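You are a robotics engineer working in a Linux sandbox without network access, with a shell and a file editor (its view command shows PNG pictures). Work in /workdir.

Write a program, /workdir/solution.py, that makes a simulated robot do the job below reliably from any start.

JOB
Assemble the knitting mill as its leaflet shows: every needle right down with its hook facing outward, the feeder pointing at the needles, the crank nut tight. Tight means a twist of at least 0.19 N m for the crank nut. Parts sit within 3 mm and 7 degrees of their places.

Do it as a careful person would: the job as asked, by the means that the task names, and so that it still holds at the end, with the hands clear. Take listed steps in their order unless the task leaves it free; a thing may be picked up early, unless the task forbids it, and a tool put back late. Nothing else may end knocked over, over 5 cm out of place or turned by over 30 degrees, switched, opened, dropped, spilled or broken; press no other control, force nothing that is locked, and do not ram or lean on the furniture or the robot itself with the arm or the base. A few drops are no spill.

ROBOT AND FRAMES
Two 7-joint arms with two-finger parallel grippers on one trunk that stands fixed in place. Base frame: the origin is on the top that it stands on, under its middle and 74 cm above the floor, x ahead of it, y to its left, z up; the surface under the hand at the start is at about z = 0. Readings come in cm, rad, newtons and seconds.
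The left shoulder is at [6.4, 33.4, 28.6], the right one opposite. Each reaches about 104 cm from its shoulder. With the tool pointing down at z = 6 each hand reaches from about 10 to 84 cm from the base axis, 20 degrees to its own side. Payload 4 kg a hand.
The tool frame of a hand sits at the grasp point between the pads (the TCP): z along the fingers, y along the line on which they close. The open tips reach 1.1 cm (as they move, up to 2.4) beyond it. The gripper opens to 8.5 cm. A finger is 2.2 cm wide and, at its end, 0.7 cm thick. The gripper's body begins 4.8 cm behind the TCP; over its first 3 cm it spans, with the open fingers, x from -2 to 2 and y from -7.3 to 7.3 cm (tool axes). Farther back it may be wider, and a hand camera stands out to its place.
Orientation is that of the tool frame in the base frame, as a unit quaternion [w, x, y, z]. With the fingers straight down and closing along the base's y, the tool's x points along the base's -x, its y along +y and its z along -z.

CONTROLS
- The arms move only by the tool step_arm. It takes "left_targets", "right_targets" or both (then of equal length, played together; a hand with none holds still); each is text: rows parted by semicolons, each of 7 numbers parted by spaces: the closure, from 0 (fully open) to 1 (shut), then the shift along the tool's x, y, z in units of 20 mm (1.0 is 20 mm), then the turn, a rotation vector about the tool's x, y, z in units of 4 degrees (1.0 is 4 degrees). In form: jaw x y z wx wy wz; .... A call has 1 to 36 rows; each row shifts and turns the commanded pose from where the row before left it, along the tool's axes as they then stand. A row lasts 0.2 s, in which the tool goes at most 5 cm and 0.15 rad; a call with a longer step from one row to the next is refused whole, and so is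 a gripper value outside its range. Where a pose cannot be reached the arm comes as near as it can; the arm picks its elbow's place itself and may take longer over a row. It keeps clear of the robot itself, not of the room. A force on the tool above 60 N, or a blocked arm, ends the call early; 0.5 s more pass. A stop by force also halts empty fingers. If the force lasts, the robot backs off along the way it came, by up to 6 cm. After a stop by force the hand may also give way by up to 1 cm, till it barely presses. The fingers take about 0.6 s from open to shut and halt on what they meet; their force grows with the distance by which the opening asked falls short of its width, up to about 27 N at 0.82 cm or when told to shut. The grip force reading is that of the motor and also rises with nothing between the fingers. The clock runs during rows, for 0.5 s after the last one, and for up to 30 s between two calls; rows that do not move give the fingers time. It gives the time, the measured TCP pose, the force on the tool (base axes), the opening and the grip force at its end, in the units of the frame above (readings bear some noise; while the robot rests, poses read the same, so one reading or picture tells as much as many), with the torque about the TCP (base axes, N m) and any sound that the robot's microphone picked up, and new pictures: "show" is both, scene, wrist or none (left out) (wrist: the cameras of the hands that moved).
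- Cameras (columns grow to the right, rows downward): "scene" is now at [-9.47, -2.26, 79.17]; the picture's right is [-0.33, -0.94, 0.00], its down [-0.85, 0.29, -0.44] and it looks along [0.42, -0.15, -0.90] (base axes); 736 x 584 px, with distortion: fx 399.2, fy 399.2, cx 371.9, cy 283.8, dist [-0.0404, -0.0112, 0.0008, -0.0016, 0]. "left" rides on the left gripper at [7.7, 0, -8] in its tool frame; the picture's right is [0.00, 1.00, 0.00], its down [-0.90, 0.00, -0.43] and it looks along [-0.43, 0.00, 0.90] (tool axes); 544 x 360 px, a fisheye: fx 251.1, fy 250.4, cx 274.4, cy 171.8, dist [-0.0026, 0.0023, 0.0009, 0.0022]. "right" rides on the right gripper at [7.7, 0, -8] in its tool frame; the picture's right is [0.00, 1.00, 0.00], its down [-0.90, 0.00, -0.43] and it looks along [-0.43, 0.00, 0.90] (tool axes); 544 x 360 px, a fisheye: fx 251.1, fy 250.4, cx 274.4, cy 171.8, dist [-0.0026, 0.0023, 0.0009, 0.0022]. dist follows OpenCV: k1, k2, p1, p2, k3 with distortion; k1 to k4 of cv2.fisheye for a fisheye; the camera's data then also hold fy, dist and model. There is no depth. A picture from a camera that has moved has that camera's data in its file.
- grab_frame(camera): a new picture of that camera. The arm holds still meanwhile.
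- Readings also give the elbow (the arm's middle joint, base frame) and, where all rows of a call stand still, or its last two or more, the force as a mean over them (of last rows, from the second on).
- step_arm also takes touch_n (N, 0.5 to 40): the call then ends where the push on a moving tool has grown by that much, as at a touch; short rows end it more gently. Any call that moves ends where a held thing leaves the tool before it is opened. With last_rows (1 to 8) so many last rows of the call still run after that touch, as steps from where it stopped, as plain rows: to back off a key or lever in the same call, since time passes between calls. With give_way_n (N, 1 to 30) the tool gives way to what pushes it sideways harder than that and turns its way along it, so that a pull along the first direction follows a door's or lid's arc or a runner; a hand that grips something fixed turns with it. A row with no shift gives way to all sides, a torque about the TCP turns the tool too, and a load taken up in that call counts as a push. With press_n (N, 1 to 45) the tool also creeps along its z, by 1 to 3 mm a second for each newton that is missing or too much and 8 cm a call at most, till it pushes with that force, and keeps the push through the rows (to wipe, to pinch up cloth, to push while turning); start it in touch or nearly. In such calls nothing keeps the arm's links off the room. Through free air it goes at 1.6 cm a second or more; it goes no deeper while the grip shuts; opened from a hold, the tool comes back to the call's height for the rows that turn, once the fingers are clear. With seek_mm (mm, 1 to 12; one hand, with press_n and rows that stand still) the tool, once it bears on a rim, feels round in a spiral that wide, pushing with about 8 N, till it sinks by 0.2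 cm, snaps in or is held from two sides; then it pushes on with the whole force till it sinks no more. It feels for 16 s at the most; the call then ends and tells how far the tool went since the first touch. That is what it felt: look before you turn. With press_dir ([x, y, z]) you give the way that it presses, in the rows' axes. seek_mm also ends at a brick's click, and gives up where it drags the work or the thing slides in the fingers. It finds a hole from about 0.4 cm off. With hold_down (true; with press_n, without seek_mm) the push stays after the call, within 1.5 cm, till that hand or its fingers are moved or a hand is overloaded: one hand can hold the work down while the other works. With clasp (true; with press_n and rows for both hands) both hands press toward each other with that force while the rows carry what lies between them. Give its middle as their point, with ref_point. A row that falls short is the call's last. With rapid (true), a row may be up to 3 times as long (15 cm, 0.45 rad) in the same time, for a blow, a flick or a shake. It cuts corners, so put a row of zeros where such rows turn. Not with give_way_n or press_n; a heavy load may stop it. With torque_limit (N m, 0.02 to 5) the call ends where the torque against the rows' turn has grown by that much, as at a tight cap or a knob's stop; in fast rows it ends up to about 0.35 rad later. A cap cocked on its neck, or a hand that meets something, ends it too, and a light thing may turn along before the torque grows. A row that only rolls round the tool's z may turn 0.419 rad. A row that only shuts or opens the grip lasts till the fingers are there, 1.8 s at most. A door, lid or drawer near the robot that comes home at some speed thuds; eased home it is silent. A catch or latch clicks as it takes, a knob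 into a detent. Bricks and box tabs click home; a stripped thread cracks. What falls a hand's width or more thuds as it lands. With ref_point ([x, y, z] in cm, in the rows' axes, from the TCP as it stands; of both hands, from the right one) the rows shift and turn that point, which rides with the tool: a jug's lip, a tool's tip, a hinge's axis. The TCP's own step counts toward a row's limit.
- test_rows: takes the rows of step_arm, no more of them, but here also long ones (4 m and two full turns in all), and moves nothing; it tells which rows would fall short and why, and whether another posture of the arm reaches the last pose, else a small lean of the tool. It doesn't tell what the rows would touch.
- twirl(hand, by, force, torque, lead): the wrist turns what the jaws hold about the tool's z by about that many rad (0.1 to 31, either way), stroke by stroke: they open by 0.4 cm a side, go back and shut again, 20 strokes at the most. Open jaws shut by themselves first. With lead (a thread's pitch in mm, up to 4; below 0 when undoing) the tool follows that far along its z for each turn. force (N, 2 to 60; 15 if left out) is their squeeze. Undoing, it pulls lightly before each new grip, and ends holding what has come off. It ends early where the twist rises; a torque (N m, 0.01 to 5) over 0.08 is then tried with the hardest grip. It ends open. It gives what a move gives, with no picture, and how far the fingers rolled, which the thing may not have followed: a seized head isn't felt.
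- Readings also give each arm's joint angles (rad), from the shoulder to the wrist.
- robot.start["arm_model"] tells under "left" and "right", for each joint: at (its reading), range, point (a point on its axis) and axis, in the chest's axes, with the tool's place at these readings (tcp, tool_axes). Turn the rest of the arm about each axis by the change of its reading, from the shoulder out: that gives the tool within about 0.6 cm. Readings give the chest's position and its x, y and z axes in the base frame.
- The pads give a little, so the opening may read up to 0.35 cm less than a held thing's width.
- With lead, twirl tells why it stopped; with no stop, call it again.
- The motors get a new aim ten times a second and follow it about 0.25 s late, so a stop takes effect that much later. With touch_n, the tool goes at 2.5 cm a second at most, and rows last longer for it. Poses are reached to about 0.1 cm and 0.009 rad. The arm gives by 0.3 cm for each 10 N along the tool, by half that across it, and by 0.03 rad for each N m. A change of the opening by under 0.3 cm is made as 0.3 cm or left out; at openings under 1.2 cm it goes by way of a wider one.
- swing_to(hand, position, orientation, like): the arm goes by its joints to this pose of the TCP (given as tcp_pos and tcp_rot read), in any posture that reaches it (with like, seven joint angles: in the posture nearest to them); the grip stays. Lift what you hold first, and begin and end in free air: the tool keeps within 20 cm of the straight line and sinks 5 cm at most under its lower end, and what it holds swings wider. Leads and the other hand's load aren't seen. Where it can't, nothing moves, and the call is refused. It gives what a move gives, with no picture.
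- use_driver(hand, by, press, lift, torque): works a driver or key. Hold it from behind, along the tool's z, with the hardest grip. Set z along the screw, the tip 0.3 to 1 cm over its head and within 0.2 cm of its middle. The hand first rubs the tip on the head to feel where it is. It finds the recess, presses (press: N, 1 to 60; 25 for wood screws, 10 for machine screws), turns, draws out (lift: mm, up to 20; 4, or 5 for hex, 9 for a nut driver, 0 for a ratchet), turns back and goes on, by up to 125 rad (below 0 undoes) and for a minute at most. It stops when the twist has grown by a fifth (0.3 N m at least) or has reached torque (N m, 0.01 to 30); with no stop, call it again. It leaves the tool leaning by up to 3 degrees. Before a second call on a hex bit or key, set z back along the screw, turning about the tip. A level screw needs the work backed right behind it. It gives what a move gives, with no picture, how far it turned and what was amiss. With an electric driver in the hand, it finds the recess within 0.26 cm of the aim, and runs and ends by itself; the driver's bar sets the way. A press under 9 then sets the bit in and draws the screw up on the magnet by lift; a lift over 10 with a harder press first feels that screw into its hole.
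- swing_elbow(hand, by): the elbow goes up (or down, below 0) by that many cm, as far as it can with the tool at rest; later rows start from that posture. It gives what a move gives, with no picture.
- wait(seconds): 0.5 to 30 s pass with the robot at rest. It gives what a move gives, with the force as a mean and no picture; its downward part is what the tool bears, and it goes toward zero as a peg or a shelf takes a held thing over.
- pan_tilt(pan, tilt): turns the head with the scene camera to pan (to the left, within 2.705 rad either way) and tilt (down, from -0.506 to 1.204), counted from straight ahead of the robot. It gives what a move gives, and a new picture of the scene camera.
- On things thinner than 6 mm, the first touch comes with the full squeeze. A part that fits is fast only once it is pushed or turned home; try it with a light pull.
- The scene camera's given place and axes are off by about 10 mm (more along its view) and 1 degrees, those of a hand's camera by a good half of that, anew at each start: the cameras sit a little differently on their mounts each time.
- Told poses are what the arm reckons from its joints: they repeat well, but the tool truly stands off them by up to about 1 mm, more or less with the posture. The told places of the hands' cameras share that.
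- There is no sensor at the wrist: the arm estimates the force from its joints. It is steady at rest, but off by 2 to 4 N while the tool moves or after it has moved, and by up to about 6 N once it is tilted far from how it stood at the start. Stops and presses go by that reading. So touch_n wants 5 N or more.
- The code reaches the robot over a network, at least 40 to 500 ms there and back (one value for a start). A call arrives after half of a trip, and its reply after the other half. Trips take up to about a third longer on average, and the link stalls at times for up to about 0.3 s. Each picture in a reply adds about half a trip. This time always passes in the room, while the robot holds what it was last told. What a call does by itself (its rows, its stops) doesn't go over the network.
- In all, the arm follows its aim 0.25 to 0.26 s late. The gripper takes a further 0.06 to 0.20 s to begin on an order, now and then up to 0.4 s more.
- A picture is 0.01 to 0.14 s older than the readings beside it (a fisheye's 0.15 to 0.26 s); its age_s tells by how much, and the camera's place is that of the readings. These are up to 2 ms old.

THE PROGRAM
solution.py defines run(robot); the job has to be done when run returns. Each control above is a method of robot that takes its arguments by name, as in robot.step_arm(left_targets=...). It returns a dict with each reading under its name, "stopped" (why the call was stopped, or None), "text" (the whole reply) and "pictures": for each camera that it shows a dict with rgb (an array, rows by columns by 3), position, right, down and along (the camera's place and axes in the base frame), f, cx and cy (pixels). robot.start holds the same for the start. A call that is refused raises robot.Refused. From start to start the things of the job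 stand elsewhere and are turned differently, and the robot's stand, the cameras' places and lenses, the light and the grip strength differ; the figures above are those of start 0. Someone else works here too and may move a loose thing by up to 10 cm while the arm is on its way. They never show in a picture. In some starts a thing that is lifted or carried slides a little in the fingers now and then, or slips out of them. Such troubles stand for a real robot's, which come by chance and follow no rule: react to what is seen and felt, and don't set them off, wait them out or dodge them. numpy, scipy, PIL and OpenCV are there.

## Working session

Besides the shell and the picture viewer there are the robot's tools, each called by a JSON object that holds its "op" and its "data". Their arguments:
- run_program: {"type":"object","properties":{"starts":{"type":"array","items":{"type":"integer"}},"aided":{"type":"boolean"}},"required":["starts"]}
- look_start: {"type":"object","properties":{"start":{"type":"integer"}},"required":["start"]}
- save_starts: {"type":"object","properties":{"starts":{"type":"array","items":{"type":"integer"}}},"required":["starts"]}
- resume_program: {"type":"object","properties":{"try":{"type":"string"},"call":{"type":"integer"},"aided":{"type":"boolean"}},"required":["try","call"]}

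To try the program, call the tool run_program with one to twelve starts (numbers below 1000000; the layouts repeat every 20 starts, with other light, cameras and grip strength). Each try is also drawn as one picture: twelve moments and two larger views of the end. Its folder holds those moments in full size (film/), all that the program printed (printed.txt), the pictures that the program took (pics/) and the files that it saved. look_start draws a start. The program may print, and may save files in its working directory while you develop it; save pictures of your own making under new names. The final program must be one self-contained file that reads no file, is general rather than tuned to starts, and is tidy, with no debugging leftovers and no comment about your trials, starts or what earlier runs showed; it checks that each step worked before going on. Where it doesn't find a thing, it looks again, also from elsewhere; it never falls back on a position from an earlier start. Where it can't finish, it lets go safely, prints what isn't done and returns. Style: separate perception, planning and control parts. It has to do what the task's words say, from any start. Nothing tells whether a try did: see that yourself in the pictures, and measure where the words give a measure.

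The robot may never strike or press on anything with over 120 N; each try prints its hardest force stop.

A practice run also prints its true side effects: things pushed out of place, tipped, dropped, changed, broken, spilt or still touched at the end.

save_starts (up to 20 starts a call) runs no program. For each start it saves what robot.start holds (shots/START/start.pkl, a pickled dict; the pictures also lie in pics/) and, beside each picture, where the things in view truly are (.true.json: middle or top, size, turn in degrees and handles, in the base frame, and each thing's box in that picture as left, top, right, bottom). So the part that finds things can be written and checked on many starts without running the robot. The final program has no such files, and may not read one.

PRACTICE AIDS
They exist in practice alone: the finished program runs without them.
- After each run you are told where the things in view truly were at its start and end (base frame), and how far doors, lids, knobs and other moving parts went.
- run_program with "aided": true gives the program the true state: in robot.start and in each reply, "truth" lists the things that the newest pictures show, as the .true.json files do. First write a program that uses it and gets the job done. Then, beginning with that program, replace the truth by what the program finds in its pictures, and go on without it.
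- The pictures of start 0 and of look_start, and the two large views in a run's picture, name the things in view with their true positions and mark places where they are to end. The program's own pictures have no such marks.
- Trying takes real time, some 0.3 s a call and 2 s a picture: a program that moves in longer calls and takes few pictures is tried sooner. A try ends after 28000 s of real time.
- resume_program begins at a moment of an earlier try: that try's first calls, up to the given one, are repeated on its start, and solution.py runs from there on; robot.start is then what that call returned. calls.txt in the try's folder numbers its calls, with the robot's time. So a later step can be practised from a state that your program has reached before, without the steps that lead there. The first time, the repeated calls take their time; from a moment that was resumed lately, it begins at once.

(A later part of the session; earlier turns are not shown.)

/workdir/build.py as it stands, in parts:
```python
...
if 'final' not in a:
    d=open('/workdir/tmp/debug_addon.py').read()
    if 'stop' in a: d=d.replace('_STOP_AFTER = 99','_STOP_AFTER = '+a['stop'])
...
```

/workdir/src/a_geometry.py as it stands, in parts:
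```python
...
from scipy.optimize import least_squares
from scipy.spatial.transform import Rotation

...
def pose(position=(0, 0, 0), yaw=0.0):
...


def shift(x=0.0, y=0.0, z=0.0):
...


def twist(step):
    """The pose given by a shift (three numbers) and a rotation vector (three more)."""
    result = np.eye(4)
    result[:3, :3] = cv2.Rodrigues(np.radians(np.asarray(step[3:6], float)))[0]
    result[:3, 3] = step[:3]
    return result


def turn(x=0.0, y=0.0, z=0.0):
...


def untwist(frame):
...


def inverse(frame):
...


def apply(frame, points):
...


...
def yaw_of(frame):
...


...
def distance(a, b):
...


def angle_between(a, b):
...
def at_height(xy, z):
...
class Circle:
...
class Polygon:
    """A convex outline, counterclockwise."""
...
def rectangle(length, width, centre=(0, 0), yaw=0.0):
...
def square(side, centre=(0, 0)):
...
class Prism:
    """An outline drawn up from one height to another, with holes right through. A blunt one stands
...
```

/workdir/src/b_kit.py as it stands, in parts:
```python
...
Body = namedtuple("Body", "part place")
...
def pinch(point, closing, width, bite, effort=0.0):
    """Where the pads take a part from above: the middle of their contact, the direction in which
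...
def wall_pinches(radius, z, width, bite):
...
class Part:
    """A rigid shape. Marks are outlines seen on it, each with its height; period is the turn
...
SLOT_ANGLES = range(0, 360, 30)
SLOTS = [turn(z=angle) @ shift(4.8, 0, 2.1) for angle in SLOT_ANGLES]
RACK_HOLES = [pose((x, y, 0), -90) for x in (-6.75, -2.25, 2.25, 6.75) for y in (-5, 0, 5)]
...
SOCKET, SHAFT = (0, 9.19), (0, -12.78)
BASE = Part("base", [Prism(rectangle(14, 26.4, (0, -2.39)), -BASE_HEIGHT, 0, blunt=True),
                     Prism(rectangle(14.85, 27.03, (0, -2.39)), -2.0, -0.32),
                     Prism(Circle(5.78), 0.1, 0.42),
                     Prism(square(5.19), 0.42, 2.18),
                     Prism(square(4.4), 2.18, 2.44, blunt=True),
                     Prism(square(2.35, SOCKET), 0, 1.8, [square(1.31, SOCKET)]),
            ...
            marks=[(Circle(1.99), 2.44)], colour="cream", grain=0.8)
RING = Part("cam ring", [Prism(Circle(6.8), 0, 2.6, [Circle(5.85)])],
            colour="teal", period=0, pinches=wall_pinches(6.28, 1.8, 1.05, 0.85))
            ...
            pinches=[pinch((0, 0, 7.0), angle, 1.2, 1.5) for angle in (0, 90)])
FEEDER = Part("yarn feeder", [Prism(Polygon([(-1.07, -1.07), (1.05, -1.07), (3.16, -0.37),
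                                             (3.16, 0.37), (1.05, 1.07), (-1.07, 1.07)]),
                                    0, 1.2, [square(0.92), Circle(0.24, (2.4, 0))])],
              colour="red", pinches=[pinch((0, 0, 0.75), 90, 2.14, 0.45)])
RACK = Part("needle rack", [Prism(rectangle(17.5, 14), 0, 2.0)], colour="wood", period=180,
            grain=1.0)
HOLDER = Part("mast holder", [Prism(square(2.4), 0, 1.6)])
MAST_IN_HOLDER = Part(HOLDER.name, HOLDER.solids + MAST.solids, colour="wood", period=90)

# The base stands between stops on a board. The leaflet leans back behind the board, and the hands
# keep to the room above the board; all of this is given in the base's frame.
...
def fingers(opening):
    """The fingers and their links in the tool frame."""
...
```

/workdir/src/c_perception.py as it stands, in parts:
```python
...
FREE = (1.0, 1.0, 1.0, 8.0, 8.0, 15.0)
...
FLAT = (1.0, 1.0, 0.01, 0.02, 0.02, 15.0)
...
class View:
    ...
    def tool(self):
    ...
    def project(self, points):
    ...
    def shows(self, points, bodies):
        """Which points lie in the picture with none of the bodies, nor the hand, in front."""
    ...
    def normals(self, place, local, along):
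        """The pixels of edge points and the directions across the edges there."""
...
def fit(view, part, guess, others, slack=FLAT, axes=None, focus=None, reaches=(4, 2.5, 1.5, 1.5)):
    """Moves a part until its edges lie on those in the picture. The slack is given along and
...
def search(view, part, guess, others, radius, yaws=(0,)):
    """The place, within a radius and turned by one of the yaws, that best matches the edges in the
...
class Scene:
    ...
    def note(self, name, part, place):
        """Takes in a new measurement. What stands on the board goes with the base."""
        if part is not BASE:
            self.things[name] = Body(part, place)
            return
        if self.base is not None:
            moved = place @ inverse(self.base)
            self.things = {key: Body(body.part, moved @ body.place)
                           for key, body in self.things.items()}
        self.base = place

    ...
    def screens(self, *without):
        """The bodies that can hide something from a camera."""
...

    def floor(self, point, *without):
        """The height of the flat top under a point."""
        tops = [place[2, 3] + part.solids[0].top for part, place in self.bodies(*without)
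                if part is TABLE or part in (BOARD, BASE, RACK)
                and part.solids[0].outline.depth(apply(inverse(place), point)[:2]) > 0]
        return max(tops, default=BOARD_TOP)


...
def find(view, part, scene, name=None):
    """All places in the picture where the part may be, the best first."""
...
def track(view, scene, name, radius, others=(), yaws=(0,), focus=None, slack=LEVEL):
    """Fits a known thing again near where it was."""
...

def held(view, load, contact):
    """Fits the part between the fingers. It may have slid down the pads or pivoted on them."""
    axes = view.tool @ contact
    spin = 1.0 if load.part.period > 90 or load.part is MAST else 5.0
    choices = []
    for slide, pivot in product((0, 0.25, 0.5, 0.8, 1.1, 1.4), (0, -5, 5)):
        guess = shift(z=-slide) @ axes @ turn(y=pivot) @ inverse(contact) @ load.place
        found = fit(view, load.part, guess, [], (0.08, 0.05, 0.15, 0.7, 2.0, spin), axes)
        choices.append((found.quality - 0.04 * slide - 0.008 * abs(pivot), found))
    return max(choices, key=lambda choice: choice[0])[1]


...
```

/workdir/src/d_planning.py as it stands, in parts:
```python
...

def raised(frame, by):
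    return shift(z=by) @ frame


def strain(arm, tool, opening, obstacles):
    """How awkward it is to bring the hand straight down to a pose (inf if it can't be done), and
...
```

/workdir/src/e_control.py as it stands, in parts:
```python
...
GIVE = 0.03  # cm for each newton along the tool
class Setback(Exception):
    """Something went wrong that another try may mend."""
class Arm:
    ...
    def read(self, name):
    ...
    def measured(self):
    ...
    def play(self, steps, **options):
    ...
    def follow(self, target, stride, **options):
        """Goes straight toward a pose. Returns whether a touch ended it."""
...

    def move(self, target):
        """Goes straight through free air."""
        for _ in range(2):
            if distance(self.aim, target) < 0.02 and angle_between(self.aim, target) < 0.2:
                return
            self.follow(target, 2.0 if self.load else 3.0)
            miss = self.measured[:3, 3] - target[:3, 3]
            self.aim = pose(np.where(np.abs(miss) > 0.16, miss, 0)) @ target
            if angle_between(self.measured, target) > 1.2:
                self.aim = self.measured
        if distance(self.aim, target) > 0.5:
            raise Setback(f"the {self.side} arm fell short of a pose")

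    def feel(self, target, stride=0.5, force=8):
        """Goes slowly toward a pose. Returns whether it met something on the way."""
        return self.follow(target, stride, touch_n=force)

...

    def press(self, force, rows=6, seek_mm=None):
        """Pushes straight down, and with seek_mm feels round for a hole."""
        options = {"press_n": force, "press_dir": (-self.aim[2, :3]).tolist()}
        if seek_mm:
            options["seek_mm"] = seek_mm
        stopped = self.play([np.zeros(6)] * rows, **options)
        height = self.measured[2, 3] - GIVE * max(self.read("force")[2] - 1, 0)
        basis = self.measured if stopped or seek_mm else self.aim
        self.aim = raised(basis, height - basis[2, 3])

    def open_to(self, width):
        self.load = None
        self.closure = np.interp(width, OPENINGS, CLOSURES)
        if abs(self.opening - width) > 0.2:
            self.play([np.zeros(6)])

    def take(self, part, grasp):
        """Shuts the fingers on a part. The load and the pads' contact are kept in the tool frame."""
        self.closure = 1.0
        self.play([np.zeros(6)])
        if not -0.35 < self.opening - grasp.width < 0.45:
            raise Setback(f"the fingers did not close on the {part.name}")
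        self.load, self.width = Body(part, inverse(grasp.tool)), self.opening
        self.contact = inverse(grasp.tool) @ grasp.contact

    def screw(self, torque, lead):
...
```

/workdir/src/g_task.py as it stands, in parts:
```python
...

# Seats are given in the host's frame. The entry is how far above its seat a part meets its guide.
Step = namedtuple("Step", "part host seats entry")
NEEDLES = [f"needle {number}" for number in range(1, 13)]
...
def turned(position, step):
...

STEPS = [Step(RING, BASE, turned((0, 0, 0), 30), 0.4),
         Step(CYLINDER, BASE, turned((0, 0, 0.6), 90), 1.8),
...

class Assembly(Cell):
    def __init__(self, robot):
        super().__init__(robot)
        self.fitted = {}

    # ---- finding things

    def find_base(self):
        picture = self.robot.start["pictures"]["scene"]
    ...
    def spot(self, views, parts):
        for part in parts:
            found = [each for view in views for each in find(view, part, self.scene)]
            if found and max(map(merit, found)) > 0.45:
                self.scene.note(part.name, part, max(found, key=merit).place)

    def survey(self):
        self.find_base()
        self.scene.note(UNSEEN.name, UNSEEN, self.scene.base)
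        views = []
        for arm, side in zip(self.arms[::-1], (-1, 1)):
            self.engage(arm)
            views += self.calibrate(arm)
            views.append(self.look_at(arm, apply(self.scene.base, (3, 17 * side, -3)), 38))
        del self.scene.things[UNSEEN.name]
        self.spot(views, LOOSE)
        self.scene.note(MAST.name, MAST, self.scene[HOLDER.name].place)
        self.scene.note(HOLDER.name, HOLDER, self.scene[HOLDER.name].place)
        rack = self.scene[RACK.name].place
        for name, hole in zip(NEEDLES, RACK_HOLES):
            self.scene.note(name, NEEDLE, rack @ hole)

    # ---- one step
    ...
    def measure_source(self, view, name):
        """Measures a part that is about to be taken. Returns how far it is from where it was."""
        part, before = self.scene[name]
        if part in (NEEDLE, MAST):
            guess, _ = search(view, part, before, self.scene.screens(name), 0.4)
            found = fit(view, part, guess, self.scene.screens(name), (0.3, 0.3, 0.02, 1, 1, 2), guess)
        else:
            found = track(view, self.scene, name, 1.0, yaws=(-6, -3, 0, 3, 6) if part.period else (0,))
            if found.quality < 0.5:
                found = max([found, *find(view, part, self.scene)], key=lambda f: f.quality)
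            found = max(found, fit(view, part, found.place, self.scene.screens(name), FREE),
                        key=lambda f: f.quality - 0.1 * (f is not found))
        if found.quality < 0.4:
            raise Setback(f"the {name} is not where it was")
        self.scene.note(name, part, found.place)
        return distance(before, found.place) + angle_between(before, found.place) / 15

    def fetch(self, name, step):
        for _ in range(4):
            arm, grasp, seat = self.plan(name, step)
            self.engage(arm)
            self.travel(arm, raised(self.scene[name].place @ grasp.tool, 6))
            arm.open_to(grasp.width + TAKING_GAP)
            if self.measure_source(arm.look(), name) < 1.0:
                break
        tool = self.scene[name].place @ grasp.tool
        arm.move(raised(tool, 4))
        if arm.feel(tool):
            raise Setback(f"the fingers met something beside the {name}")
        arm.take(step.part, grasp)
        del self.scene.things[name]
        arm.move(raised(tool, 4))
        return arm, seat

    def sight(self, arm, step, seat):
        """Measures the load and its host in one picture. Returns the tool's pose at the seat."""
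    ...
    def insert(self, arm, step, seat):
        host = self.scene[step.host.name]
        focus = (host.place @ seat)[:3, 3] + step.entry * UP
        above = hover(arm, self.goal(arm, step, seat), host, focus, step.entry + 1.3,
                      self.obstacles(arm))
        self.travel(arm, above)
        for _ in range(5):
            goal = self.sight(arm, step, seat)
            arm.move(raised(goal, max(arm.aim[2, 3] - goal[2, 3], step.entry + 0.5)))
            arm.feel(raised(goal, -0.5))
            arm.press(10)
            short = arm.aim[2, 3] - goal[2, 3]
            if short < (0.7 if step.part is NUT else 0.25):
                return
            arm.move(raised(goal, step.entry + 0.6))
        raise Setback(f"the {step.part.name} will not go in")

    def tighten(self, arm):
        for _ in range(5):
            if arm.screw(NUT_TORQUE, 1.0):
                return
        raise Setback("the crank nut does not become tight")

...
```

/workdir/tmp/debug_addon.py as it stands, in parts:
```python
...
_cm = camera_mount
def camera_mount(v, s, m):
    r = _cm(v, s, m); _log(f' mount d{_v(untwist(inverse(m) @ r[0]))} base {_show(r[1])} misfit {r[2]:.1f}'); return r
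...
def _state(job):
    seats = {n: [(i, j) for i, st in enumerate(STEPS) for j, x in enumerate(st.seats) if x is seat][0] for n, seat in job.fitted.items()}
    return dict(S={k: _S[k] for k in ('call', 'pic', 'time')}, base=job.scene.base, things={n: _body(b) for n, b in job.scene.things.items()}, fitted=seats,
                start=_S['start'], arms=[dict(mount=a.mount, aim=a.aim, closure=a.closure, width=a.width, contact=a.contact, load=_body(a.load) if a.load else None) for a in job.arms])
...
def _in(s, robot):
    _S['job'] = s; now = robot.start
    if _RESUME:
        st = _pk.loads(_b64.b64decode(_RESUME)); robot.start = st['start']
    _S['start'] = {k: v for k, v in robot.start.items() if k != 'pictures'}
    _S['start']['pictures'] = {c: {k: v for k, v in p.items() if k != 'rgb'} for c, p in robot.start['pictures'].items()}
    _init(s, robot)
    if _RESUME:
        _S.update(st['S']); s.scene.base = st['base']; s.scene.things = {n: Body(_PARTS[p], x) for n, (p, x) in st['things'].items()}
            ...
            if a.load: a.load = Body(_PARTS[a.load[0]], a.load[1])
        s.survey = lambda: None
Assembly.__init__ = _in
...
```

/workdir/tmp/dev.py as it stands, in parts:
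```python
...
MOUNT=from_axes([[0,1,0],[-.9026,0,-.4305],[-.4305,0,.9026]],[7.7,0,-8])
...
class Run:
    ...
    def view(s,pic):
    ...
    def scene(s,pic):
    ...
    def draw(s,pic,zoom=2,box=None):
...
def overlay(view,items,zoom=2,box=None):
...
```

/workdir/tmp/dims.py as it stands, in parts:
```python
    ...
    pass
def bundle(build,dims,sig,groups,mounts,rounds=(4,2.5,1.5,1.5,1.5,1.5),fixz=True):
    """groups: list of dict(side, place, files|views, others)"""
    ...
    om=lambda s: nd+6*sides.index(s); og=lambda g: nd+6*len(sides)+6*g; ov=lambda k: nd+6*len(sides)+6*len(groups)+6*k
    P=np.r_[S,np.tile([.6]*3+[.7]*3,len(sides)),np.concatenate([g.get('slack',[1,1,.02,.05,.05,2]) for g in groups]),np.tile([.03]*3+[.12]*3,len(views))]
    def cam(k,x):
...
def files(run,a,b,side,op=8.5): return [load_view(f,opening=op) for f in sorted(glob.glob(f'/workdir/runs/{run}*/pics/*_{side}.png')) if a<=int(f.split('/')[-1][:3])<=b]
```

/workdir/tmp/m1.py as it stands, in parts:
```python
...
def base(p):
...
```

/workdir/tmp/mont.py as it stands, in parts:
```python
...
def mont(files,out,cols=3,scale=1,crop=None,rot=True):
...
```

{"op": "resume_program", "data": {"try": "runs/012_start2", "call": 142}}

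```text
start 2: the program ran to its end; ended at 506 s after 19 calls; force stops 0; side effects: km needle6 is still touched; picture: runs/013_start2/film.png
truly, at the start (base frame, cm): cam ring middle [41.5, 25.1, 2.4], turned -90.0 degrees; needle cylinder middle [21.1, 29.2, 3.9], turned 61.0 degrees; mill needle middle [21.5, -19.9, 5.0], turned -90.0 degrees; mill needle middle [21.5, -24.9, 5.0], turned -90.0 degrees; mill needle middle [21.5, -29.9, 5.0], turned -90.0 degrees; mill needle middle [26.0, -19.9, 5.0], turned -90.0 degrees; mill needle middle [26.0, -24.9, 5.0], turned -90.0 degrees; mill needle middle [26.0, -29.9, 5.0], turned -90.0 degrees; mill needle middle [30.5, -19.9, 5.0], turned -90.0 degrees; mill needle middle [30.5, -24.9, 5.0], turned -90.0 degrees; mill needle middle [30.5, -29.9, 5.0], turned -90.0 degrees; mill needle middle [35.0, -19.9, 5.0], turned -90.0 degrees; mill needle middle [35.0, -24.9, 5.0], turned -90.0 degrees; mill needle middle [35.0, -29.9, 5.0], turned -90.0 degrees; feeder mast middle [46.0, 6.6, 6.0], turned -90.0 degrees; yarn feeder middle [46.0, -1.4, 1.7], turned -90.0 degrees
truly, at the end (base frame, cm): cam ring middle [32.0, 3.6, 5.6], turned -149.0 degrees; needle cylinder middle [31.9, 3.6, 7.7], turned 90.0 degrees; mill needle middle [21.5, -19.9, 5.0], turned -90.0 degrees; mill needle middle [27.8, 1.2, 10.9], turned -150.0 degrees; mill needle middle [29.5, -0.6, 10.9], turned -120.0 degrees; mill needle middle [26.0, -19.9, 5.0], turned -90.0 degrees; mill needle middle [26.0, -24.9, 5.0], turned -90.0 degrees; mill needle middle [36.0, 0.1, 30.0], turned -91.0 degrees; mill needle middle [30.5, -19.9, 5.0], turned -90.0 degrees; mill needle middle [30.5, -24.9, 5.0], turned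 -90.0 degrees; mill needle middle [30.5, -29.9, 5.0], turned -90.0 degrees; mill needle middle [35.0, -19.9, 5.0], turned -90.0 degrees; mill needle middle [35.0, -24.9, 5.0], turned -90.0 degrees; mill needle middle [35.0, -29.9, 5.0], turned -90.0 degrees; feeder mast middle [46.0, 6.6, 6.0], turned -90.0 degrees; yarn feeder middle [46.0, -1.4, 1.7], turned -90.0 degrees
 161  505.6 END wall 49s cpu 2s fitted 6 setbacks 0
```

```bash
cd /workdir && ./lg 013 0 999 all | tail -22; ls runs/013*/pics/*.png
```

```text
142 plan needle 4 right w0.6 lean20 at [25.6 -29.4 8.6] cam[-.0 -.9] seat-90
143 . swing r  [25.61 -29.47 14.66] F[-0 1 -1] op1.2  
144 . step_ r  [25.60 -29.46 14.65] F[-0 1 -1] op1.79  
145 fit p31 needle q0.79 n14 (25.99 -29.98 1.07 y-90.9 t0.1) d[.01 -.07 0 .11 0 .03]
146 . step_ r  [25.98 -29.55 12.61] F[-0 1 1] op1.79  
147 . step_ r {'touch_n': 8} [25.98 -29.57 8.61] F[-1 1 1] op1.79  
148 . step_ r  [25.97 -29.57 8.61] F[-1 1 1] op0.6  
149 . step_ r  [25.97 -29.57 12.63] F[-0 1 -1] op0.6  
150 . step_ r  [26.00 -29.52 22.64] F[-1 0 -2] op0.6  
151 . swing r  [35.56 .04 33.54] F[-1 1 1] op0.6  
151 side [-.99731086  1.39123576 -.8975684   2.21510358 -.77687212  .70642955
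152 . swing l  [36.05 12.99 18.29] F[-1 -0 0] op2.71  
153 . step_ l  [35.97 -1.01 18.28] F[-1 -0 1] op2.71  
156 . step_ r  [36.00 .45 33.56] F[-1 1 -1] op0.6  
158 . step_ l  [36.01 1.04 18.31] F[-2 -1 2] op2.71  
160 . step_ l  [35.97 13.03 18.28] F[-2 -0 3] op2.71  
161 . swing l  [38.50 52.61 28.35] F[-1 0 -1] op2.71  
161 END wall 49s cpu 2s
runs/013_start2/pics/170_right.png
runs/013_start2/pics/173_right.png
runs/013_start2/pics/183_left.png
runs/013_start2/pics/184_right.png
runs/013_start2/pics/186_left.png
runs/013_start2/pics/188_left.png
```

```bash
cd /workdir && python - <<'E'
exec(open('tmp/dev.py').read())
r=Run('013'); ims=[]
for p in (32,34,35):
    v=r.view(p); im=np.ascontiguousarray(v.picture['rgb'][...,::-1]); c=v.project(np.array([[36,0,28.]]))[0]; print(c)
    im=im[0:200,222:332]; ims.append(cv2.resize((255*(im/255.)**.8).astype(np.uint8),None,fx=4,fy=4,interpolation=cv2.INTER_CUBIC))
mont(ims,'tmp/v016.png',3,1,rot=False)
E
```

```text
[279.36 -11.44]
[279.37 -11.44]
[279.58   4.62]
```

View /workdir/tmp/v016.png

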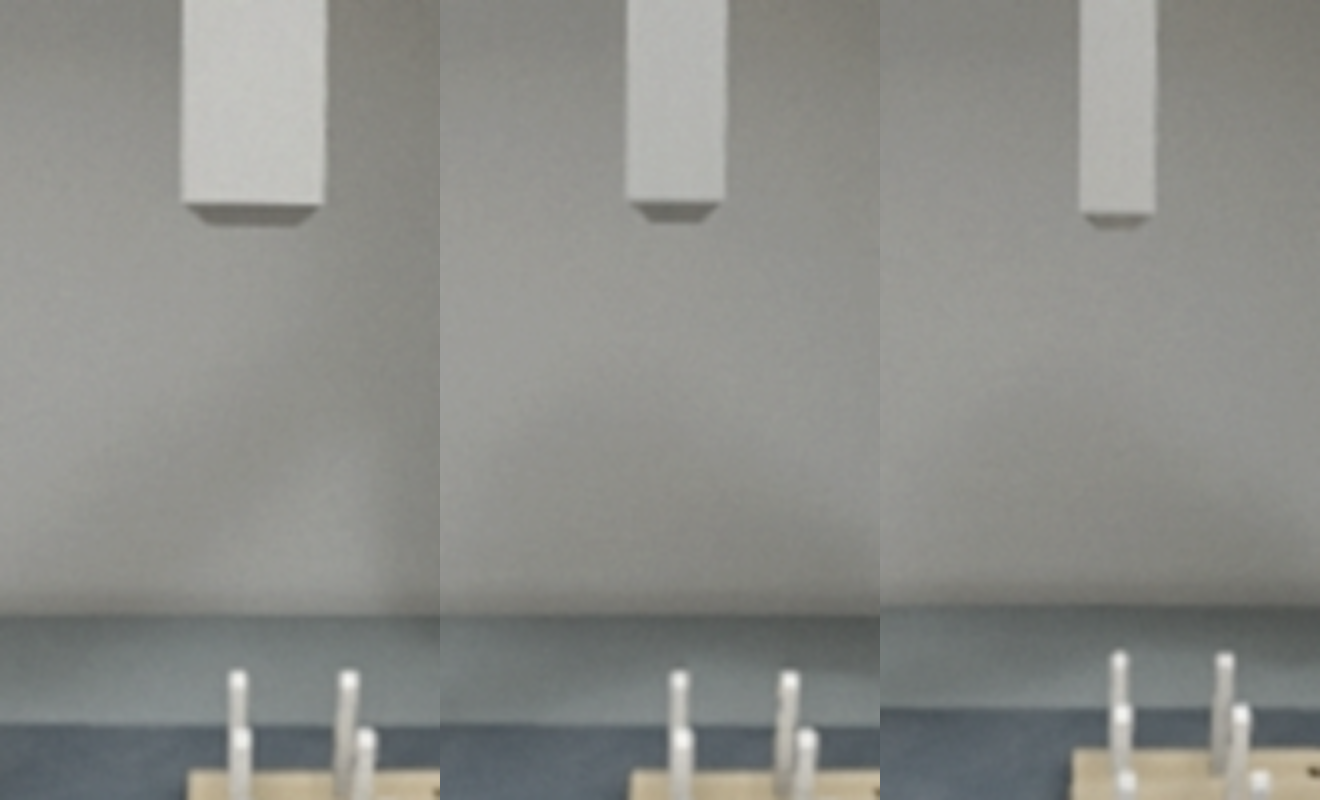

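```bash
cd /workdir && sed -i 's/def bundle(build,dims,sig,groups,mounts,rounds=(4,2.5,1.5,1.5,1.5,1.5),fixz=True):/def bundle(build,dims,sig,groups,mounts,rounds=(4,2.5,1.5,1.5,1.5,1.5),ms=1):/; s/np.tile(\[.6\]\*3+\[.7\]\*3,len(sides))/ms*np.tile([.6]*3+[.7]*3,len(sides))/' tmp/dims.py && cat > tmp/t9.py <<'E'
exec(open('/workdir/tmp/dims.py').read())
r=Run('012'); ck=r.ck[min(r.ck)]; mounts={'right':inverse(MOUNT)@ck['arms'][1]['mount'],'left':inverse(MOUNT)@ck['arms'][0]['mount']}
allr=files('003',1,56,'right')+[r.view(p) for p in (1,2,3,4)]
def near(vs,p,d): return [v for v in vs if np.linalg.norm(v.eye-p)<d and v.shows(np.array([p],float),[])[0]]
ims=[]
def go(build,dims,pl,vs,d=24,yaw=2):
    vs=near(vs,pl[:3,3],d); print('views',len(vs))
    part,pls=bundle(build,dims,{},[dict(side='right',views=vs,place=pl,slack=[1,1,.02,.05,.05,yaw])],{'right':mounts['right']},ms=.04)
    v=min(vs,key=lambda v:np.linalg.norm(v.eye-pl[:3,3])); ims.append(overlay(v,[(part,pls[0],[])],3,420))
go(lambda x0,x1,w,t,h,kx,kr,kt: Part('c',[Prism(rectangle(x1-x0,w,((x0+x1)/2,0)),0,t,[square(h)]),Prism(Circle(kr,(kx,0)),t,kt)]),dict(x0=-1.15,x1=5.24,w=2.13,t=1.2,h=1.14,kx=4.48,kr=.78,kt=3.8),pose((45.96,-9.8,1.1),-90),allr+[r.view(15)])
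go(lambda R,t,h: Part('n',[Prism(Circle(R),0,t,[Circle(h)])]),dict(R=1.21,t=1.5,h=.33),pose((45.78,-22.8,1.1)),allr+[r.view(18)],26,.01)
go(lambda x0,x1,x2,w,n,t,h,ex,er: Part('f',[Prism(Polygon([(x0,-w),(x1,-w),(x2,-n),(x2,n),(x1,w),(x0,w)]),0,t,[square(h),Circle(er,(ex,0))])]),dict(x0=-1.07,x1=1.05,x2=3.16,w=1.07,n=.37,t=1.2,h=.92,ex=2.4,er=.24),pose((45.98,-.33,1.1),-90),allr)
go(lambda hw,ht,m,sh,p,top: Part('m',[Prism(square(hw),0,ht),Prism(square(m),0,sh),Prism(square(p),sh,top)]),dict(hw=2.4,ht=1.6,m=1.2,sh=8.55,p=.8,top=9.7),pose((46.03,6.68,1.1)),allr,28)
go(lambda l,w,t: Part('r',[Prism(rectangle(l,w),0,t)]),dict(l=17.5,w=14,t=2),pose((28.25,-24.8,1.1)),allr+[r.view(21),r.view(25)],26)
mont(ims,'tmp/v017.png',5,1,rot=False)
E
python tmp/t9.py | grep -v '^right'
```

```text
views 8
n 1143 median 0.158 share<.7 0.92
x0=-1.157(0.01) x1=5.233(0.01) w=2.128(0.01) t=1.196(0.01) h=1.138(0.01) kx=4.479(0.01) kr=0.773(0.00) kt=4.008(0.02)
(45.95 -9.81 1.09 yaw -90.2 tilt 0.0) view scatter [0.02 0.02 0.01 0.03 0.04 0.04]
views 7
n 278 median 0.17 share<.7 0.91
R=1.232(0.01) t=1.176(0.02) h=0.345(0.01)
(45.82 -22.92 1.12 yaw 0.0 tilt 0.0) view scatter [0.03 0.02 0.02 0.08 0.1  0.05]
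views 7
n 562 median 0.113 share<.7 0.982
x0=-1.065(0.01) x1=1.040(0.03) x2=3.154(0.01) w=1.069(0.00) n=0.371(0.01) t=1.199(0.02) h=0.917(0.01) ex=2.386(0.01) er=0.240(0.01)
(45.98 -0.30 1.10 yaw -90.2 tilt 0.0) view scatter [0.02 0.01 0.01 0.03 0.04 0.01]
views 12
n 967 median 0.143 share<.7 0.922
hw=2.375(0.01) ht=1.783(0.01) m=1.214(0.00) sh=8.503(0.02) p=0.813(0.01) top=9.585(0.02)
(45.99 6.66 1.09 yaw -0.1 tilt 0.0) view scatter [0.03 0.01 0.01 0.04 0.07 0.04]
views 13
n 2373 median 0.105 share<.7 0.938
l=17.477(0.02) w=13.973(0.01) t=1.943(0.01)
(28.23 -24.82 1.11 yaw -0.2 tilt 0.0) view scatter [0.02 0.02 0.02 0.06 0.06 0.05]
```

View /workdir/tmp/v017.png

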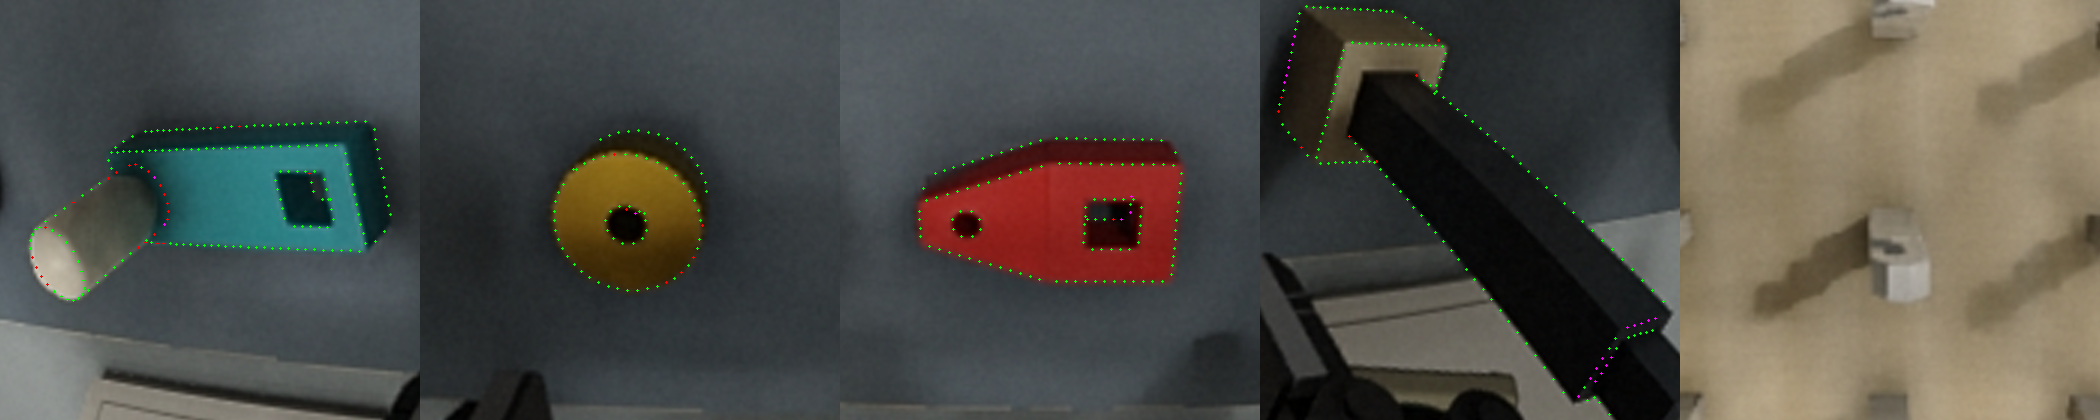

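```bash
cd /workdir && cat > tmp/t10.py <<'E'
exec(open('/workdir/tmp/dims.py').read())
r=Run('012'); ck=r.ck[min(r.ck)]; mounts={'right':inverse(MOUNT)@ck['arms'][1]['mount'],'left':inverse(MOUNT)@ck['arms'][0]['mount']}
def build(R,r,H,fl,sq,sr,sl,sw,b):
    S=[turn(z=a)@shift(sr,0,0) for a in range(0,360,30)]
    return Part('c',[Prism(Circle(R),b,H,[Circle(r)]),Prism(Circle(4.7),0,fl,[square(sq)])],marks=[(rectangle(sl,sw,s[:2,3],yaw_of(s)),H) for s in S])
g=[dict(side='left',views=files('003',59,64,'left')+files('002',36,39,'left')+[r.view(p) for p in (8,12)],place=pose((21.1,29.22,1.1),-29))]
part,pls=bundle(build,dict(R=5.67,r=3.9,H=5.6,fl=2,sq=5.35,sr=4.8,sl=.97,sw=.67,b=0),{},g,{'left':mounts['left']},ms=.04)
v=g[0]['views'][-1]; ims=[overlay(v,[(part,pls[0],[])],2,560)]
part,pls=bundle(lambda R,r,H: Part('r',[Prism(Circle(R),0,H,[Circle(r)])]),dict(R=6.8,r=5.85,H=2.6),{},g2:=[dict(side='left',views=files('003',66,68,'left')+files('002',36,36,'left')+[r.view(p) for p in (8,9)],place=pose((41.5,25.18,1.1)),slack=[1,1,.02,.05,.05,.01])],{'left':mounts['left']},ms=.04)
ims+=[r.draw(13,2,(132,30,412,310)),r.draw(16,4,(202,110,342,250)),r.draw(19,4,(202,110,342,250))]
mont(ims,'tmp/v018.png',4,.8,rot=False)
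E
python tmp/t10.py | grep -v '^left'
```

```text
n 2583 median 0.163 share<.7 0.945
R=5.656(0.01) r=3.889(0.00) H=5.600(0.02) fl=1.998(0.02) sq=5.335(0.01) sr=4.813(0.00) sl=0.973(0.00) sw=0.668(0.00) b=0.131(0.04)
(21.12 29.19 1.12 yaw -29.1 tilt 0.1) view scatter [0.03 0.03 0.03 0.15 0.11 0.06]
n 1502 median 0.093 share<.7 0.978
R=6.803(0.01) r=5.861(0.01) H=2.649(0.01)
(41.55 25.16 1.10 yaw 0.0 tilt 0.0) view scatter [0.02 0.03 0.02 0.12 0.11 0.05]
```

View /workdir/tmp/v018.png

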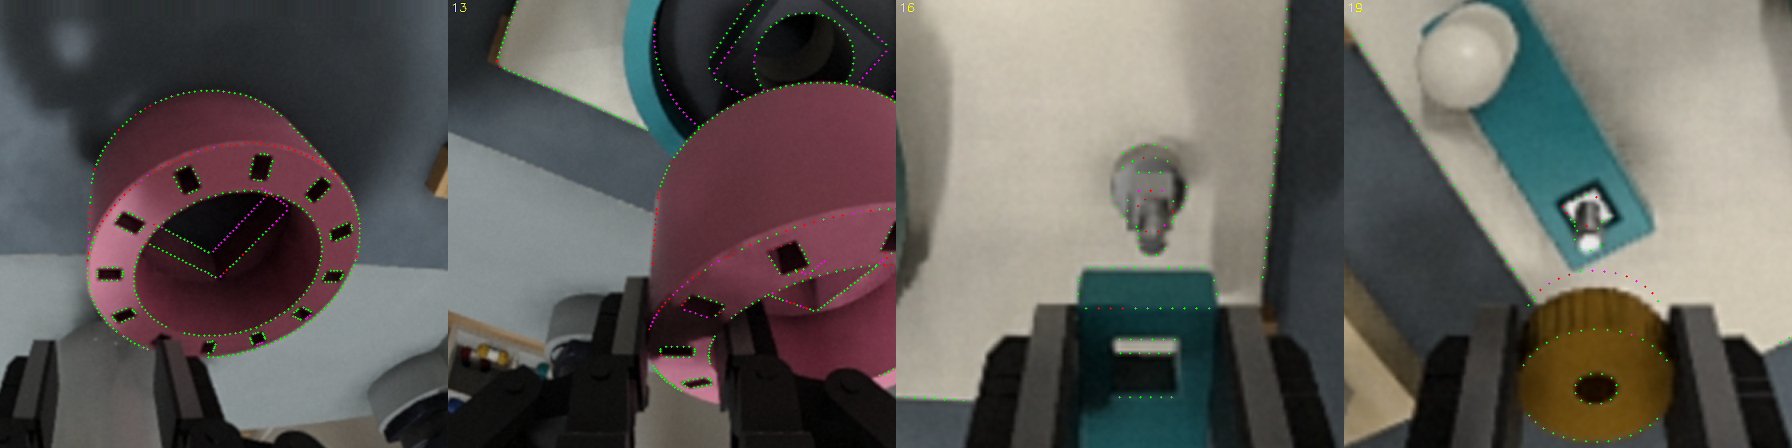

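```bash
cd /workdir && python - <<'E'
def sub(p,*pairs):
    s=open(p).read()
    for a,b in pairs:
        assert a in s,(p,a); s=s.replace(a,b)
    open(p,'w').write(s)
def between(p,a,b,new):
    s=open(p).read(); i=s.index(a); j=s.index(b,i) if b else len(s); open(p,'w').write(s[:i]+new+s[j:])
open('tmp/ed.py','w').write('''def sub(p,*pairs):
    s=open(p).read()
    for a,b in pairs:
        assert a in s,(p,a); s=s.replace(a,b)
    open(p,'w').write(s)
def between(p,a,b,new):
    s=open(p).read(); i=s.index(a); j=s.index(b,i) if b else len(s); open(p,'w').write(s[:i]+new+s[j:])
A,B,C,D,E,F,G=[__import__('glob').glob('/workdir/src/%s_*.py'%k)[0] for k in 'abcdefg']
''')
exec(open('tmp/ed.py').read())
between(B,'RING = Part','FEEDER = Part','''RING = Part("cam ring", [Prism(Circle(6.8), 0, 2.62, [Circle(5.86)])],
            colour="teal", period=0, pinches=wall_pinches(6.28, 1.8, 1.0, 0.85))
CYLINDER = Part("needle cylinder", [Prism(Circle(5.66), 0, 5.6, [Circle(3.89)]),
                                    Prism(Circle(4.7), 0, 2.0, [square(5.34)])],
                marks=[(rectangle(0.97, 0.67, slot[:2, 3], yaw_of(slot)), 5.6) for slot in SLOTS],
                colour="pink", period=90, pinches=wall_pinches(4.71, 4.4, 1.97, 1.2))
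CRANK = Part("crank", [Prism(rectangle(6.39, 2.13, (2.04, 0)), 0, 1.2, [square(1.14)]),
                       Prism(Circle(0.77, (4.48, 0)), 1.5, 4.0)],
             colour="teal", pinches=[pinch((0.2, 0, 0.75), 90, 2.18, 0.45)])
NUT = Part("crank nut", [Prism(Circle(1.22), 0, 1.2, [Circle(0.34)])], colour="brass", period=0,
           pinches=[pinch((0, 0, 0.8), angle, 2.4, 0.42) for angle in range(0, 180, 30)])
NEEDLE = Part("needle", [Prism(rectangle(0.9, 0.6), 0.12, 7.7),
                         Prism(rectangle(0.66, 0.36), 0, 7.8, blunt=True)], grain=0.5,
              pinches=[pinch((0, 0, 6.3), 90, 0.6, 1.4), pinch((0, 0, 6.6), 0, 0.9, 1.2, 2.0)])
MAST = Part("feeder mast", [Prism(square(1.21), 0.12, 8.5), Prism(square(0.81), 8.5, 9.6),
                            Prism(square(0.5), 0, 9.8, blunt=True)], period=90,
            pinches=[pinch((0, 0, 7.0), angle, 1.2, 1.5) for angle in (0, 90)])
''')
sub(B,('shift(4.8, 0, 2.1)','shift(4.81, 0, 2.1)'),('Prism(rectangle(17.5, 14), 0, 2.0)','Prism(rectangle(17.48, 13.97), 0, 1.95)'),('Prism(square(2.4), 0, 1.6)','Prism(square(2.38), 0, 1.8)'),
 ('[pinch((0, 0, 0.75), 90, 2.14, 0.45)]','[pinch((0, 0, 0.75), 90, 2.18, 0.45)]'),
 ('HOLDER.solids + MAST.solids, colour="wood", period=90)\n','HOLDER.solids + MAST.solids, colour="wood", period=90)\nRODS = (NEEDLE, MAST)\n'))
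between(C,'def held(','def camera_mount','''def rod_end(view, part, place):
    """The lower end of a held rod's near face: the point in its frame, and its pixel. That is the
    first step in colour on the way down from the fingers."""
    shaft = part.solids[0]
    facing = np.argmax(shaft.outline.normals @ apply(inverse(place), view.eye)[:2])
    middle = shaft.outline.normals[facing] * shaft.outline.offsets[facing]
    heights = np.arange(2.5, -3.0, -0.025)
    line = view.project(apply(place, at_height(np.tile(middle, (len(heights), 1)), heights)))
    lines = line + np.array([-2, 0, 2])[:, None, None] * [1, 0]
    profile = cv2.remap(view.light, lines.astype(np.float32), None, cv2.INTER_CUBIC).mean(0)
    stride = np.linalg.norm(np.diff(line, axis=0), axis=1).mean()
    slope = np.linalg.norm(gaussian_filter1d(profile, 0.7 / stride, 0, 1, mode="nearest"), axis=1)
    contrast = slope / stride / np.sqrt(np.maximum(profile.mean(1), 0) + 0.01)
    steps = find_peaks(slope, prominence=0.3 * slope.clip(min=1e-6))[0]
    steps = steps[contrast[steps] > 0.028]
    return np.r_[middle, shaft.bottom], line[steps[0]] if len(steps) else None


def held(view, load, contact):
    """Fits the part between the fingers. It may have slid down the pads or pivoted on them."""
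    part, axes, place = load.part, view.tool @ contact, view.tool @ load.place

    def pivoted(angle):
        return axes @ turn(y=angle) @ inverse(axes) @ place

    if part in RODS:
        end, pixel = rod_end(view, part, place)
        if pixel is not None:
            guesses = [pivoted(angle) for angle in np.arange(-1.5, 1.6, 0.1)]
            guesses += [place @ shift(z=-slide) for slide in np.arange(-1, 2.5, 0.05) if abs(slide) > 0.3]
            place = min(guesses, key=lambda guess: np.linalg.norm(view.project(apply(guess, end)) - pixel))
        return fit(view, part, place, [], (0.01, 0.05, 0.01, 0.7, 0.05, 0.3), axes)
    slack = (0.1, 0.05, 0.05, 0.7, 1.0, 5.0 if part in (RING, CYLINDER) else 1.0)
    choices = [(0.12, fit(view, part, place, [], slack, axes))]
    if choices[0][1].quality < 0.8:
        choices += [(-0.05 * slide - 0.005 * abs(angle),
                     fit(view, part, raised(pivoted(angle), -slide), [], slack, axes))
                    for slide, angle in product((0, 0.2, 0.4, 0.6, 0.9), (0, -4, 4, -8, 8))]
    return max(choices, key=lambda choice: choice[0] + choice[1].quality)[1]


''')
sub(C,('''        if self.base is not None:
            moved = place @ inverse(self.base)''','''        if self.base is not None and distance(self.base, place) > 0.6:
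            moved = place @ inverse(self.base)'''),('What stands on the board goes with the base.','If the board has been shifted, all on it went along.'))
sub(A,('from scipy.spatial.transform','from scipy.signal import find_peaks\nfrom scipy.spatial.transform'),('def twist(step):','def raised(frame, by):\n    return shift(z=by) @ frame\n\n\ndef twist(step):'))
sub(D,('''def raised(frame, by):
    return shift(z=by) @ frame


''',''))
between(E,'    def move(self','    def feel(','''    def move(self, target):
        """Goes straight through free air. A miss shows that the aim was not what it was taken for."""
        for _ in range(2):
            if distance(self.aim, target) < 0.02 and angle_between(self.aim, target) < 0.2:
                return
            self.follow(target, 2.0 if self.load else 3.0)
            miss = self.measured[:3, 3] - target[:3, 3]
            self.aim = pose(np.where(np.abs(miss) > 0.14, miss, 0)) @ target
            if angle_between(self.measured, target) > 1.2:
                self.aim = self.measured
            elif distance(self.aim, target) < 0.4:
                return
        raise Setback(f"the {self.side} arm fell short of a pose")

''')
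sub(E,('''        self.load, self.width = Body(part, inverse(grasp.tool)), self.opening
        self.contact = inverse(grasp.tool) @ grasp.contact
''','''        miss = twist(untwist(inverse(self.measured) @ place @ grasp.tool) * [1, 0, 1, 0, 1, 0])
        self.load, self.width = Body(part, miss @ inverse(grasp.tool)), self.opening
        self.contact = self.load.place @ grasp.contact
'''),('def take(self, part, grasp):','def take(self, part, place, grasp):'))
sub(G,('''# Seats are given in the host's frame. The entry is how far above its seat a part meets its guide.
Step = namedtuple("Step", "part host seats entry")''','''# Seats are given in the host's frame. So far above its seat a part meets its guide (entry), and is
# surely inside it (caught).
Step = namedtuple("Step", "part host seats entry caught")'''))
between(G,'STEPS = [','class Assembly','''STEPS = [Step(RING, BASE, turned((0, 0, 0), 30), 0.42, 0.25),
         Step(CYLINDER, BASE, turned((0, 0, 0.6), 90), 1.85, 1.0),
         Step(CRANK, BASE, [pose((*SHAFT, 0.84), 180)], 2.55, 0.6),
         Step(NUT, BASE, turned((*SHAFT, 2.04), 30), 1.35, 0.85),
         *[Step(NEEDLE, CYLINDER, SLOTS, 3.5, 2.0)] * len(SLOTS),
         Step(MAST, BASE, turned((*SOCKET, 0), 90), 1.8, 1.0),
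         Step(FEEDER, MAST, turned((0, 0, 8.5), 90), 1.3, 0.7)]


''')
between(G,'        part, before = self.scene[name]','        if found.quality < 0.4:','''        part, before = self.scene[name]
        if part is NEEDLE:
            rack = track(view, self.scene, RACK.name, 0.8, focus=before[:3, 3], slack=FLAT)
            if rack.quality < 0.4:
                raise Setback("the needle rack is not where it was")
            self.stock(rack.place)
            place = self.scene[name].place
            found = fit(view, part, place, self.scene.screens(name), (0.03, 0.03, 0.01, 0.2, 0.2, 0.2))
            found = found._replace(place=place)
        elif part is MAST:
            others = self.scene.screens(name, HOLDER.name)
            guess, _ = search(view, MAST_IN_HOLDER, before, others, 0.8)
            found = fit(view, MAST_IN_HOLDER, guess, others, FLAT)
        else:
            found = track(view, self.scene, name, 1.0, yaws=(-6, -3, 0, 3, 6) if part.period else (0,),
                          slack=FLAT)
            if found.quality < 0.5:
                found = max([found, *find(view, part, self.scene)], key=merit)
            tilted = fit(view, part, found.place, self.scene.screens(name), FREE)
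            if tilted.quality > found.quality + 0.12:
                found = tilted
''')
sub(G,('''        rack = self.scene[RACK.name].place
        for name, hole in zip(NEEDLES, RACK_HOLES):
            self.scene.note(name, NEEDLE, rack @ hole)
''','''        self.stock(self.scene[RACK.name].place)

    def stock(self, rack):
        """Notes where the rack stands, and with it the needles that are still in it."""
        self.scene.note(RACK.name, RACK, rack)
        for name, hole in zip(NEEDLES, RACK_HOLES):
            if name not in self.taken:
                self.scene.note(name, NEEDLE, rack @ hole)
'''),('        self.fitted = {}\n','        self.fitted, self.taken = {}, set()\n'),
('''        arm.take(step.part, grasp)
''','''        arm.take(*self.scene[name], grasp)
        self.taken.add(name)
'''),
('''                self.scene.note(part.name, part, max(found, key=merit).place)''','''                self.scene.note(part.name, part, self.scene.settled(max(found, key=merit).place))'''))
sub(C,('''    def floor(self, point, *without):''','''    def settled(self, place):
        """An upright part's place, let down onto what is under it."""
        return raised(place, self.floor(place[:3, 3], RACK.name) - place[2, 3])

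    def floor(self, point, *without):'''))
between(G,'        for _ in range(5):\n            goal = self.sight','    def tighten','''        for _ in range(6):
            goal = self.sight(arm, step, seat)
            start = raised(goal, step.entry + 0.5)
            if np.linalg.norm(start[:2, 3] - arm.aim[:2, 3]) > 0.8:
                arm.move(raised(start, max(arm.aim[2, 3] - start[2, 3], 0)))
            arm.move(start)
            arm.press(10, step.entry + 0.5)
            short = arm.measured[2, 3] - goal[2, 3]
            if 0.25 < short < step.entry - 0.3 and step.part is not NUT:
                arm.press(20, short)
                short = arm.measured[2, 3] - goal[2, 3]
            if short < step.caught:
                return
            if short > step.entry - 0.3:
                rim = raised(arm.measured @ arm.load.place, step.entry - short)
                arm.load = Body(step.part, inverse(arm.measured) @ rim)
            arm.move(raised(goal, max(short, step.entry) + 1.0))
        raise Setback(f"the {step.part.name} will not go in")

''')
sub(G,('''    def tighten(self, arm):
''','''    def tighten(self, arm):
        arm.move(raised(arm.aim, 0.3))
'''))
between(E,'    def press(','    def open_to','''    def press(self, force, depth):
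        """Sinks straight down, for as long as this depth takes, and pushes."""
        rows = [np.zeros(6)] * (4 + int(3 * depth))
        stopped = self.play(rows, press_n=force, press_dir=(-self.aim[2, :3]).tolist())
        basis = self.measured if stopped else self.aim
        self.aim = raised(basis, self.measured[2, 3] - GIVE * force - basis[2, 3])

''')
sub('tmp/debug_addon.py',("fitted=seats,","fitted=seats, taken=set(job.taken),"),("        s.survey = lambda: None","        s.survey = lambda: None; s.taken = st.get('taken', set(s.fitted))"))
E
cat > tmp/t11.py <<'E'
exec(open('/workdir/tmp/dev.py').read())
for run in sys.argv[1:]:
  r=Run(run); first={}
  for p,v in r.views.items():
    if not v['load']: continue
    load,contact=r.load(p); view=r.view(p)
    key=tuple(contact.round(4).ravel()); load=first.setdefault(key,load)
    f=held(view,load,contact); ax=view.tool@contact
    print(p,load.part.name,f'q{f.quality:.2f}',untwist(inverse(ax)@f.place@inverse(view.tool@load.place)@ax),rod_end(view,load.part,view.tool@load.place)[1] if load.part in RODS else '')
E
python tmp/t11.py 012 013
```

```text
10 cam ring q0.95 [-0.   -0.02  0.04  0.08  0.2   0.59] 
13 needle cylinder q0.77 [-0.02 -0.03 -0.04 -1.2  -0.28 -0.64] 
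16 crank q0.87 [ 0.01  0.    0.02 -0.02  0.07  0.36] 
19 crank nut q0.85 [-0.22  0.03 -0.03  0.21  0.89 -0.04] 
22 needle q0.85 [-0.24  0.02 -0.66 -0.16  0.    0.01] [278.3  148.51]
23 needle q0.85 [-0.14  0.01 -0.38 -0.35  0.    0.02] [278.25 145.83]
26 needle q0.91 [-0.14  0.01 -0.38 -0.03  0.   -0.01] [278.39 147.91]
27 needle q0.92 [-0.12  0.   -0.33 -0.2   0.    0.01] [278.38 147.65]
28 needle q0.88 [-0.34  0.01 -0.94 -0.45 -0.    0.04] [278.82 168.85]
29 needle q1.00 [-0.17  0.02 -0.47 -0.4  -0.    0.03] [278.41 149.17]
33 needle q0.50 [ 0.29 -0.01 -0.8   0.17  0.    0.01] [278.06 199.74]
```

```bash
cd /workdir && cat > tmp/t12.py <<'E'
exec(open('/workdir/tmp/dev.py').read())
ims=[]
for run,ps in (('012',(22,23,26,27,28,29)),('013',(33,))):
  r=Run(run)
  for p in ps:
    v=r.view(p); col=v.light[215:125:-1,276:281].mean(1)
    sl=np.linalg.norm(gaussian_filter1d(col,.8,0,1),axis=1); c=sl/np.sqrt(col.mean(1)+.01)
    pk=find_peaks(sl)[0]; print(p,[(215-int(k),round(float(c[k]),3)) for k in pk if c[k]>.015])
    ims.append(cv2.resize(np.ascontiguousarray(v.picture['rgb'][125:215,262:296,::-1]),None,fx=6,fy=6,interpolation=cv2.INTER_NEAREST))
mont(ims,'tmp/v019.png',7,1,rot=False)
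E
python tmp/t12.py
```

```text
22 [(208, 0.094), (201, 0.039), (197, 0.026), (148, 0.031), (141, 0.176), (138, 0.463), (130, 0.446)]
23 [(211, 0.093), (208, 0.072), (200, 0.028), (146, 0.025), (142, 0.185), (139, 0.545), (131, 0.305), (127, 0.029)]
26 [(205, 0.065), (198, 0.033), (194, 0.026), (191, 0.027), (148, 0.12), (145, 0.248), (142, 0.501), (131, 0.403), (127, 0.288)]
27 [(204, 0.061), (198, 0.041), (195, 0.025), (191, 0.034), (182, 0.017), (171, 0.019), (166, 0.016), (160, 0.021), (148, 0.272), (137, 1.037), (131, 0.515), (127, 0.019)]
28 [(209, 0.065), (206, 0.055), (204, 0.05), (196, 0.021), (187, 0.016), (174, 0.017), (169, 0.027), (156, 0.017), (149, 0.074), (145, 0.237), (141, 0.553), (131, 0.54), (127, 0.089)]
29 [(209, 0.076), (205, 0.052), (197, 0.025), (193, 0.016), (189, 0.019), (174, 0.016), (149, 0.145), (141, 0.338), (138, 0.399), (127, 0.686)]
33 [(213, 0.132), (208, 0.016), (204, 0.029), (200, 0.422), (197, 0.264), (193, 0.257), (189, 0.178), (182, 0.021), (177, 0.137), (174, 0.359), (169, 0.336), (165, 0.015), (161, 0.588), (158, 0.021), (152, 0.351), (145, 0.024), (142, 0.024), (137, 0.015)]
```

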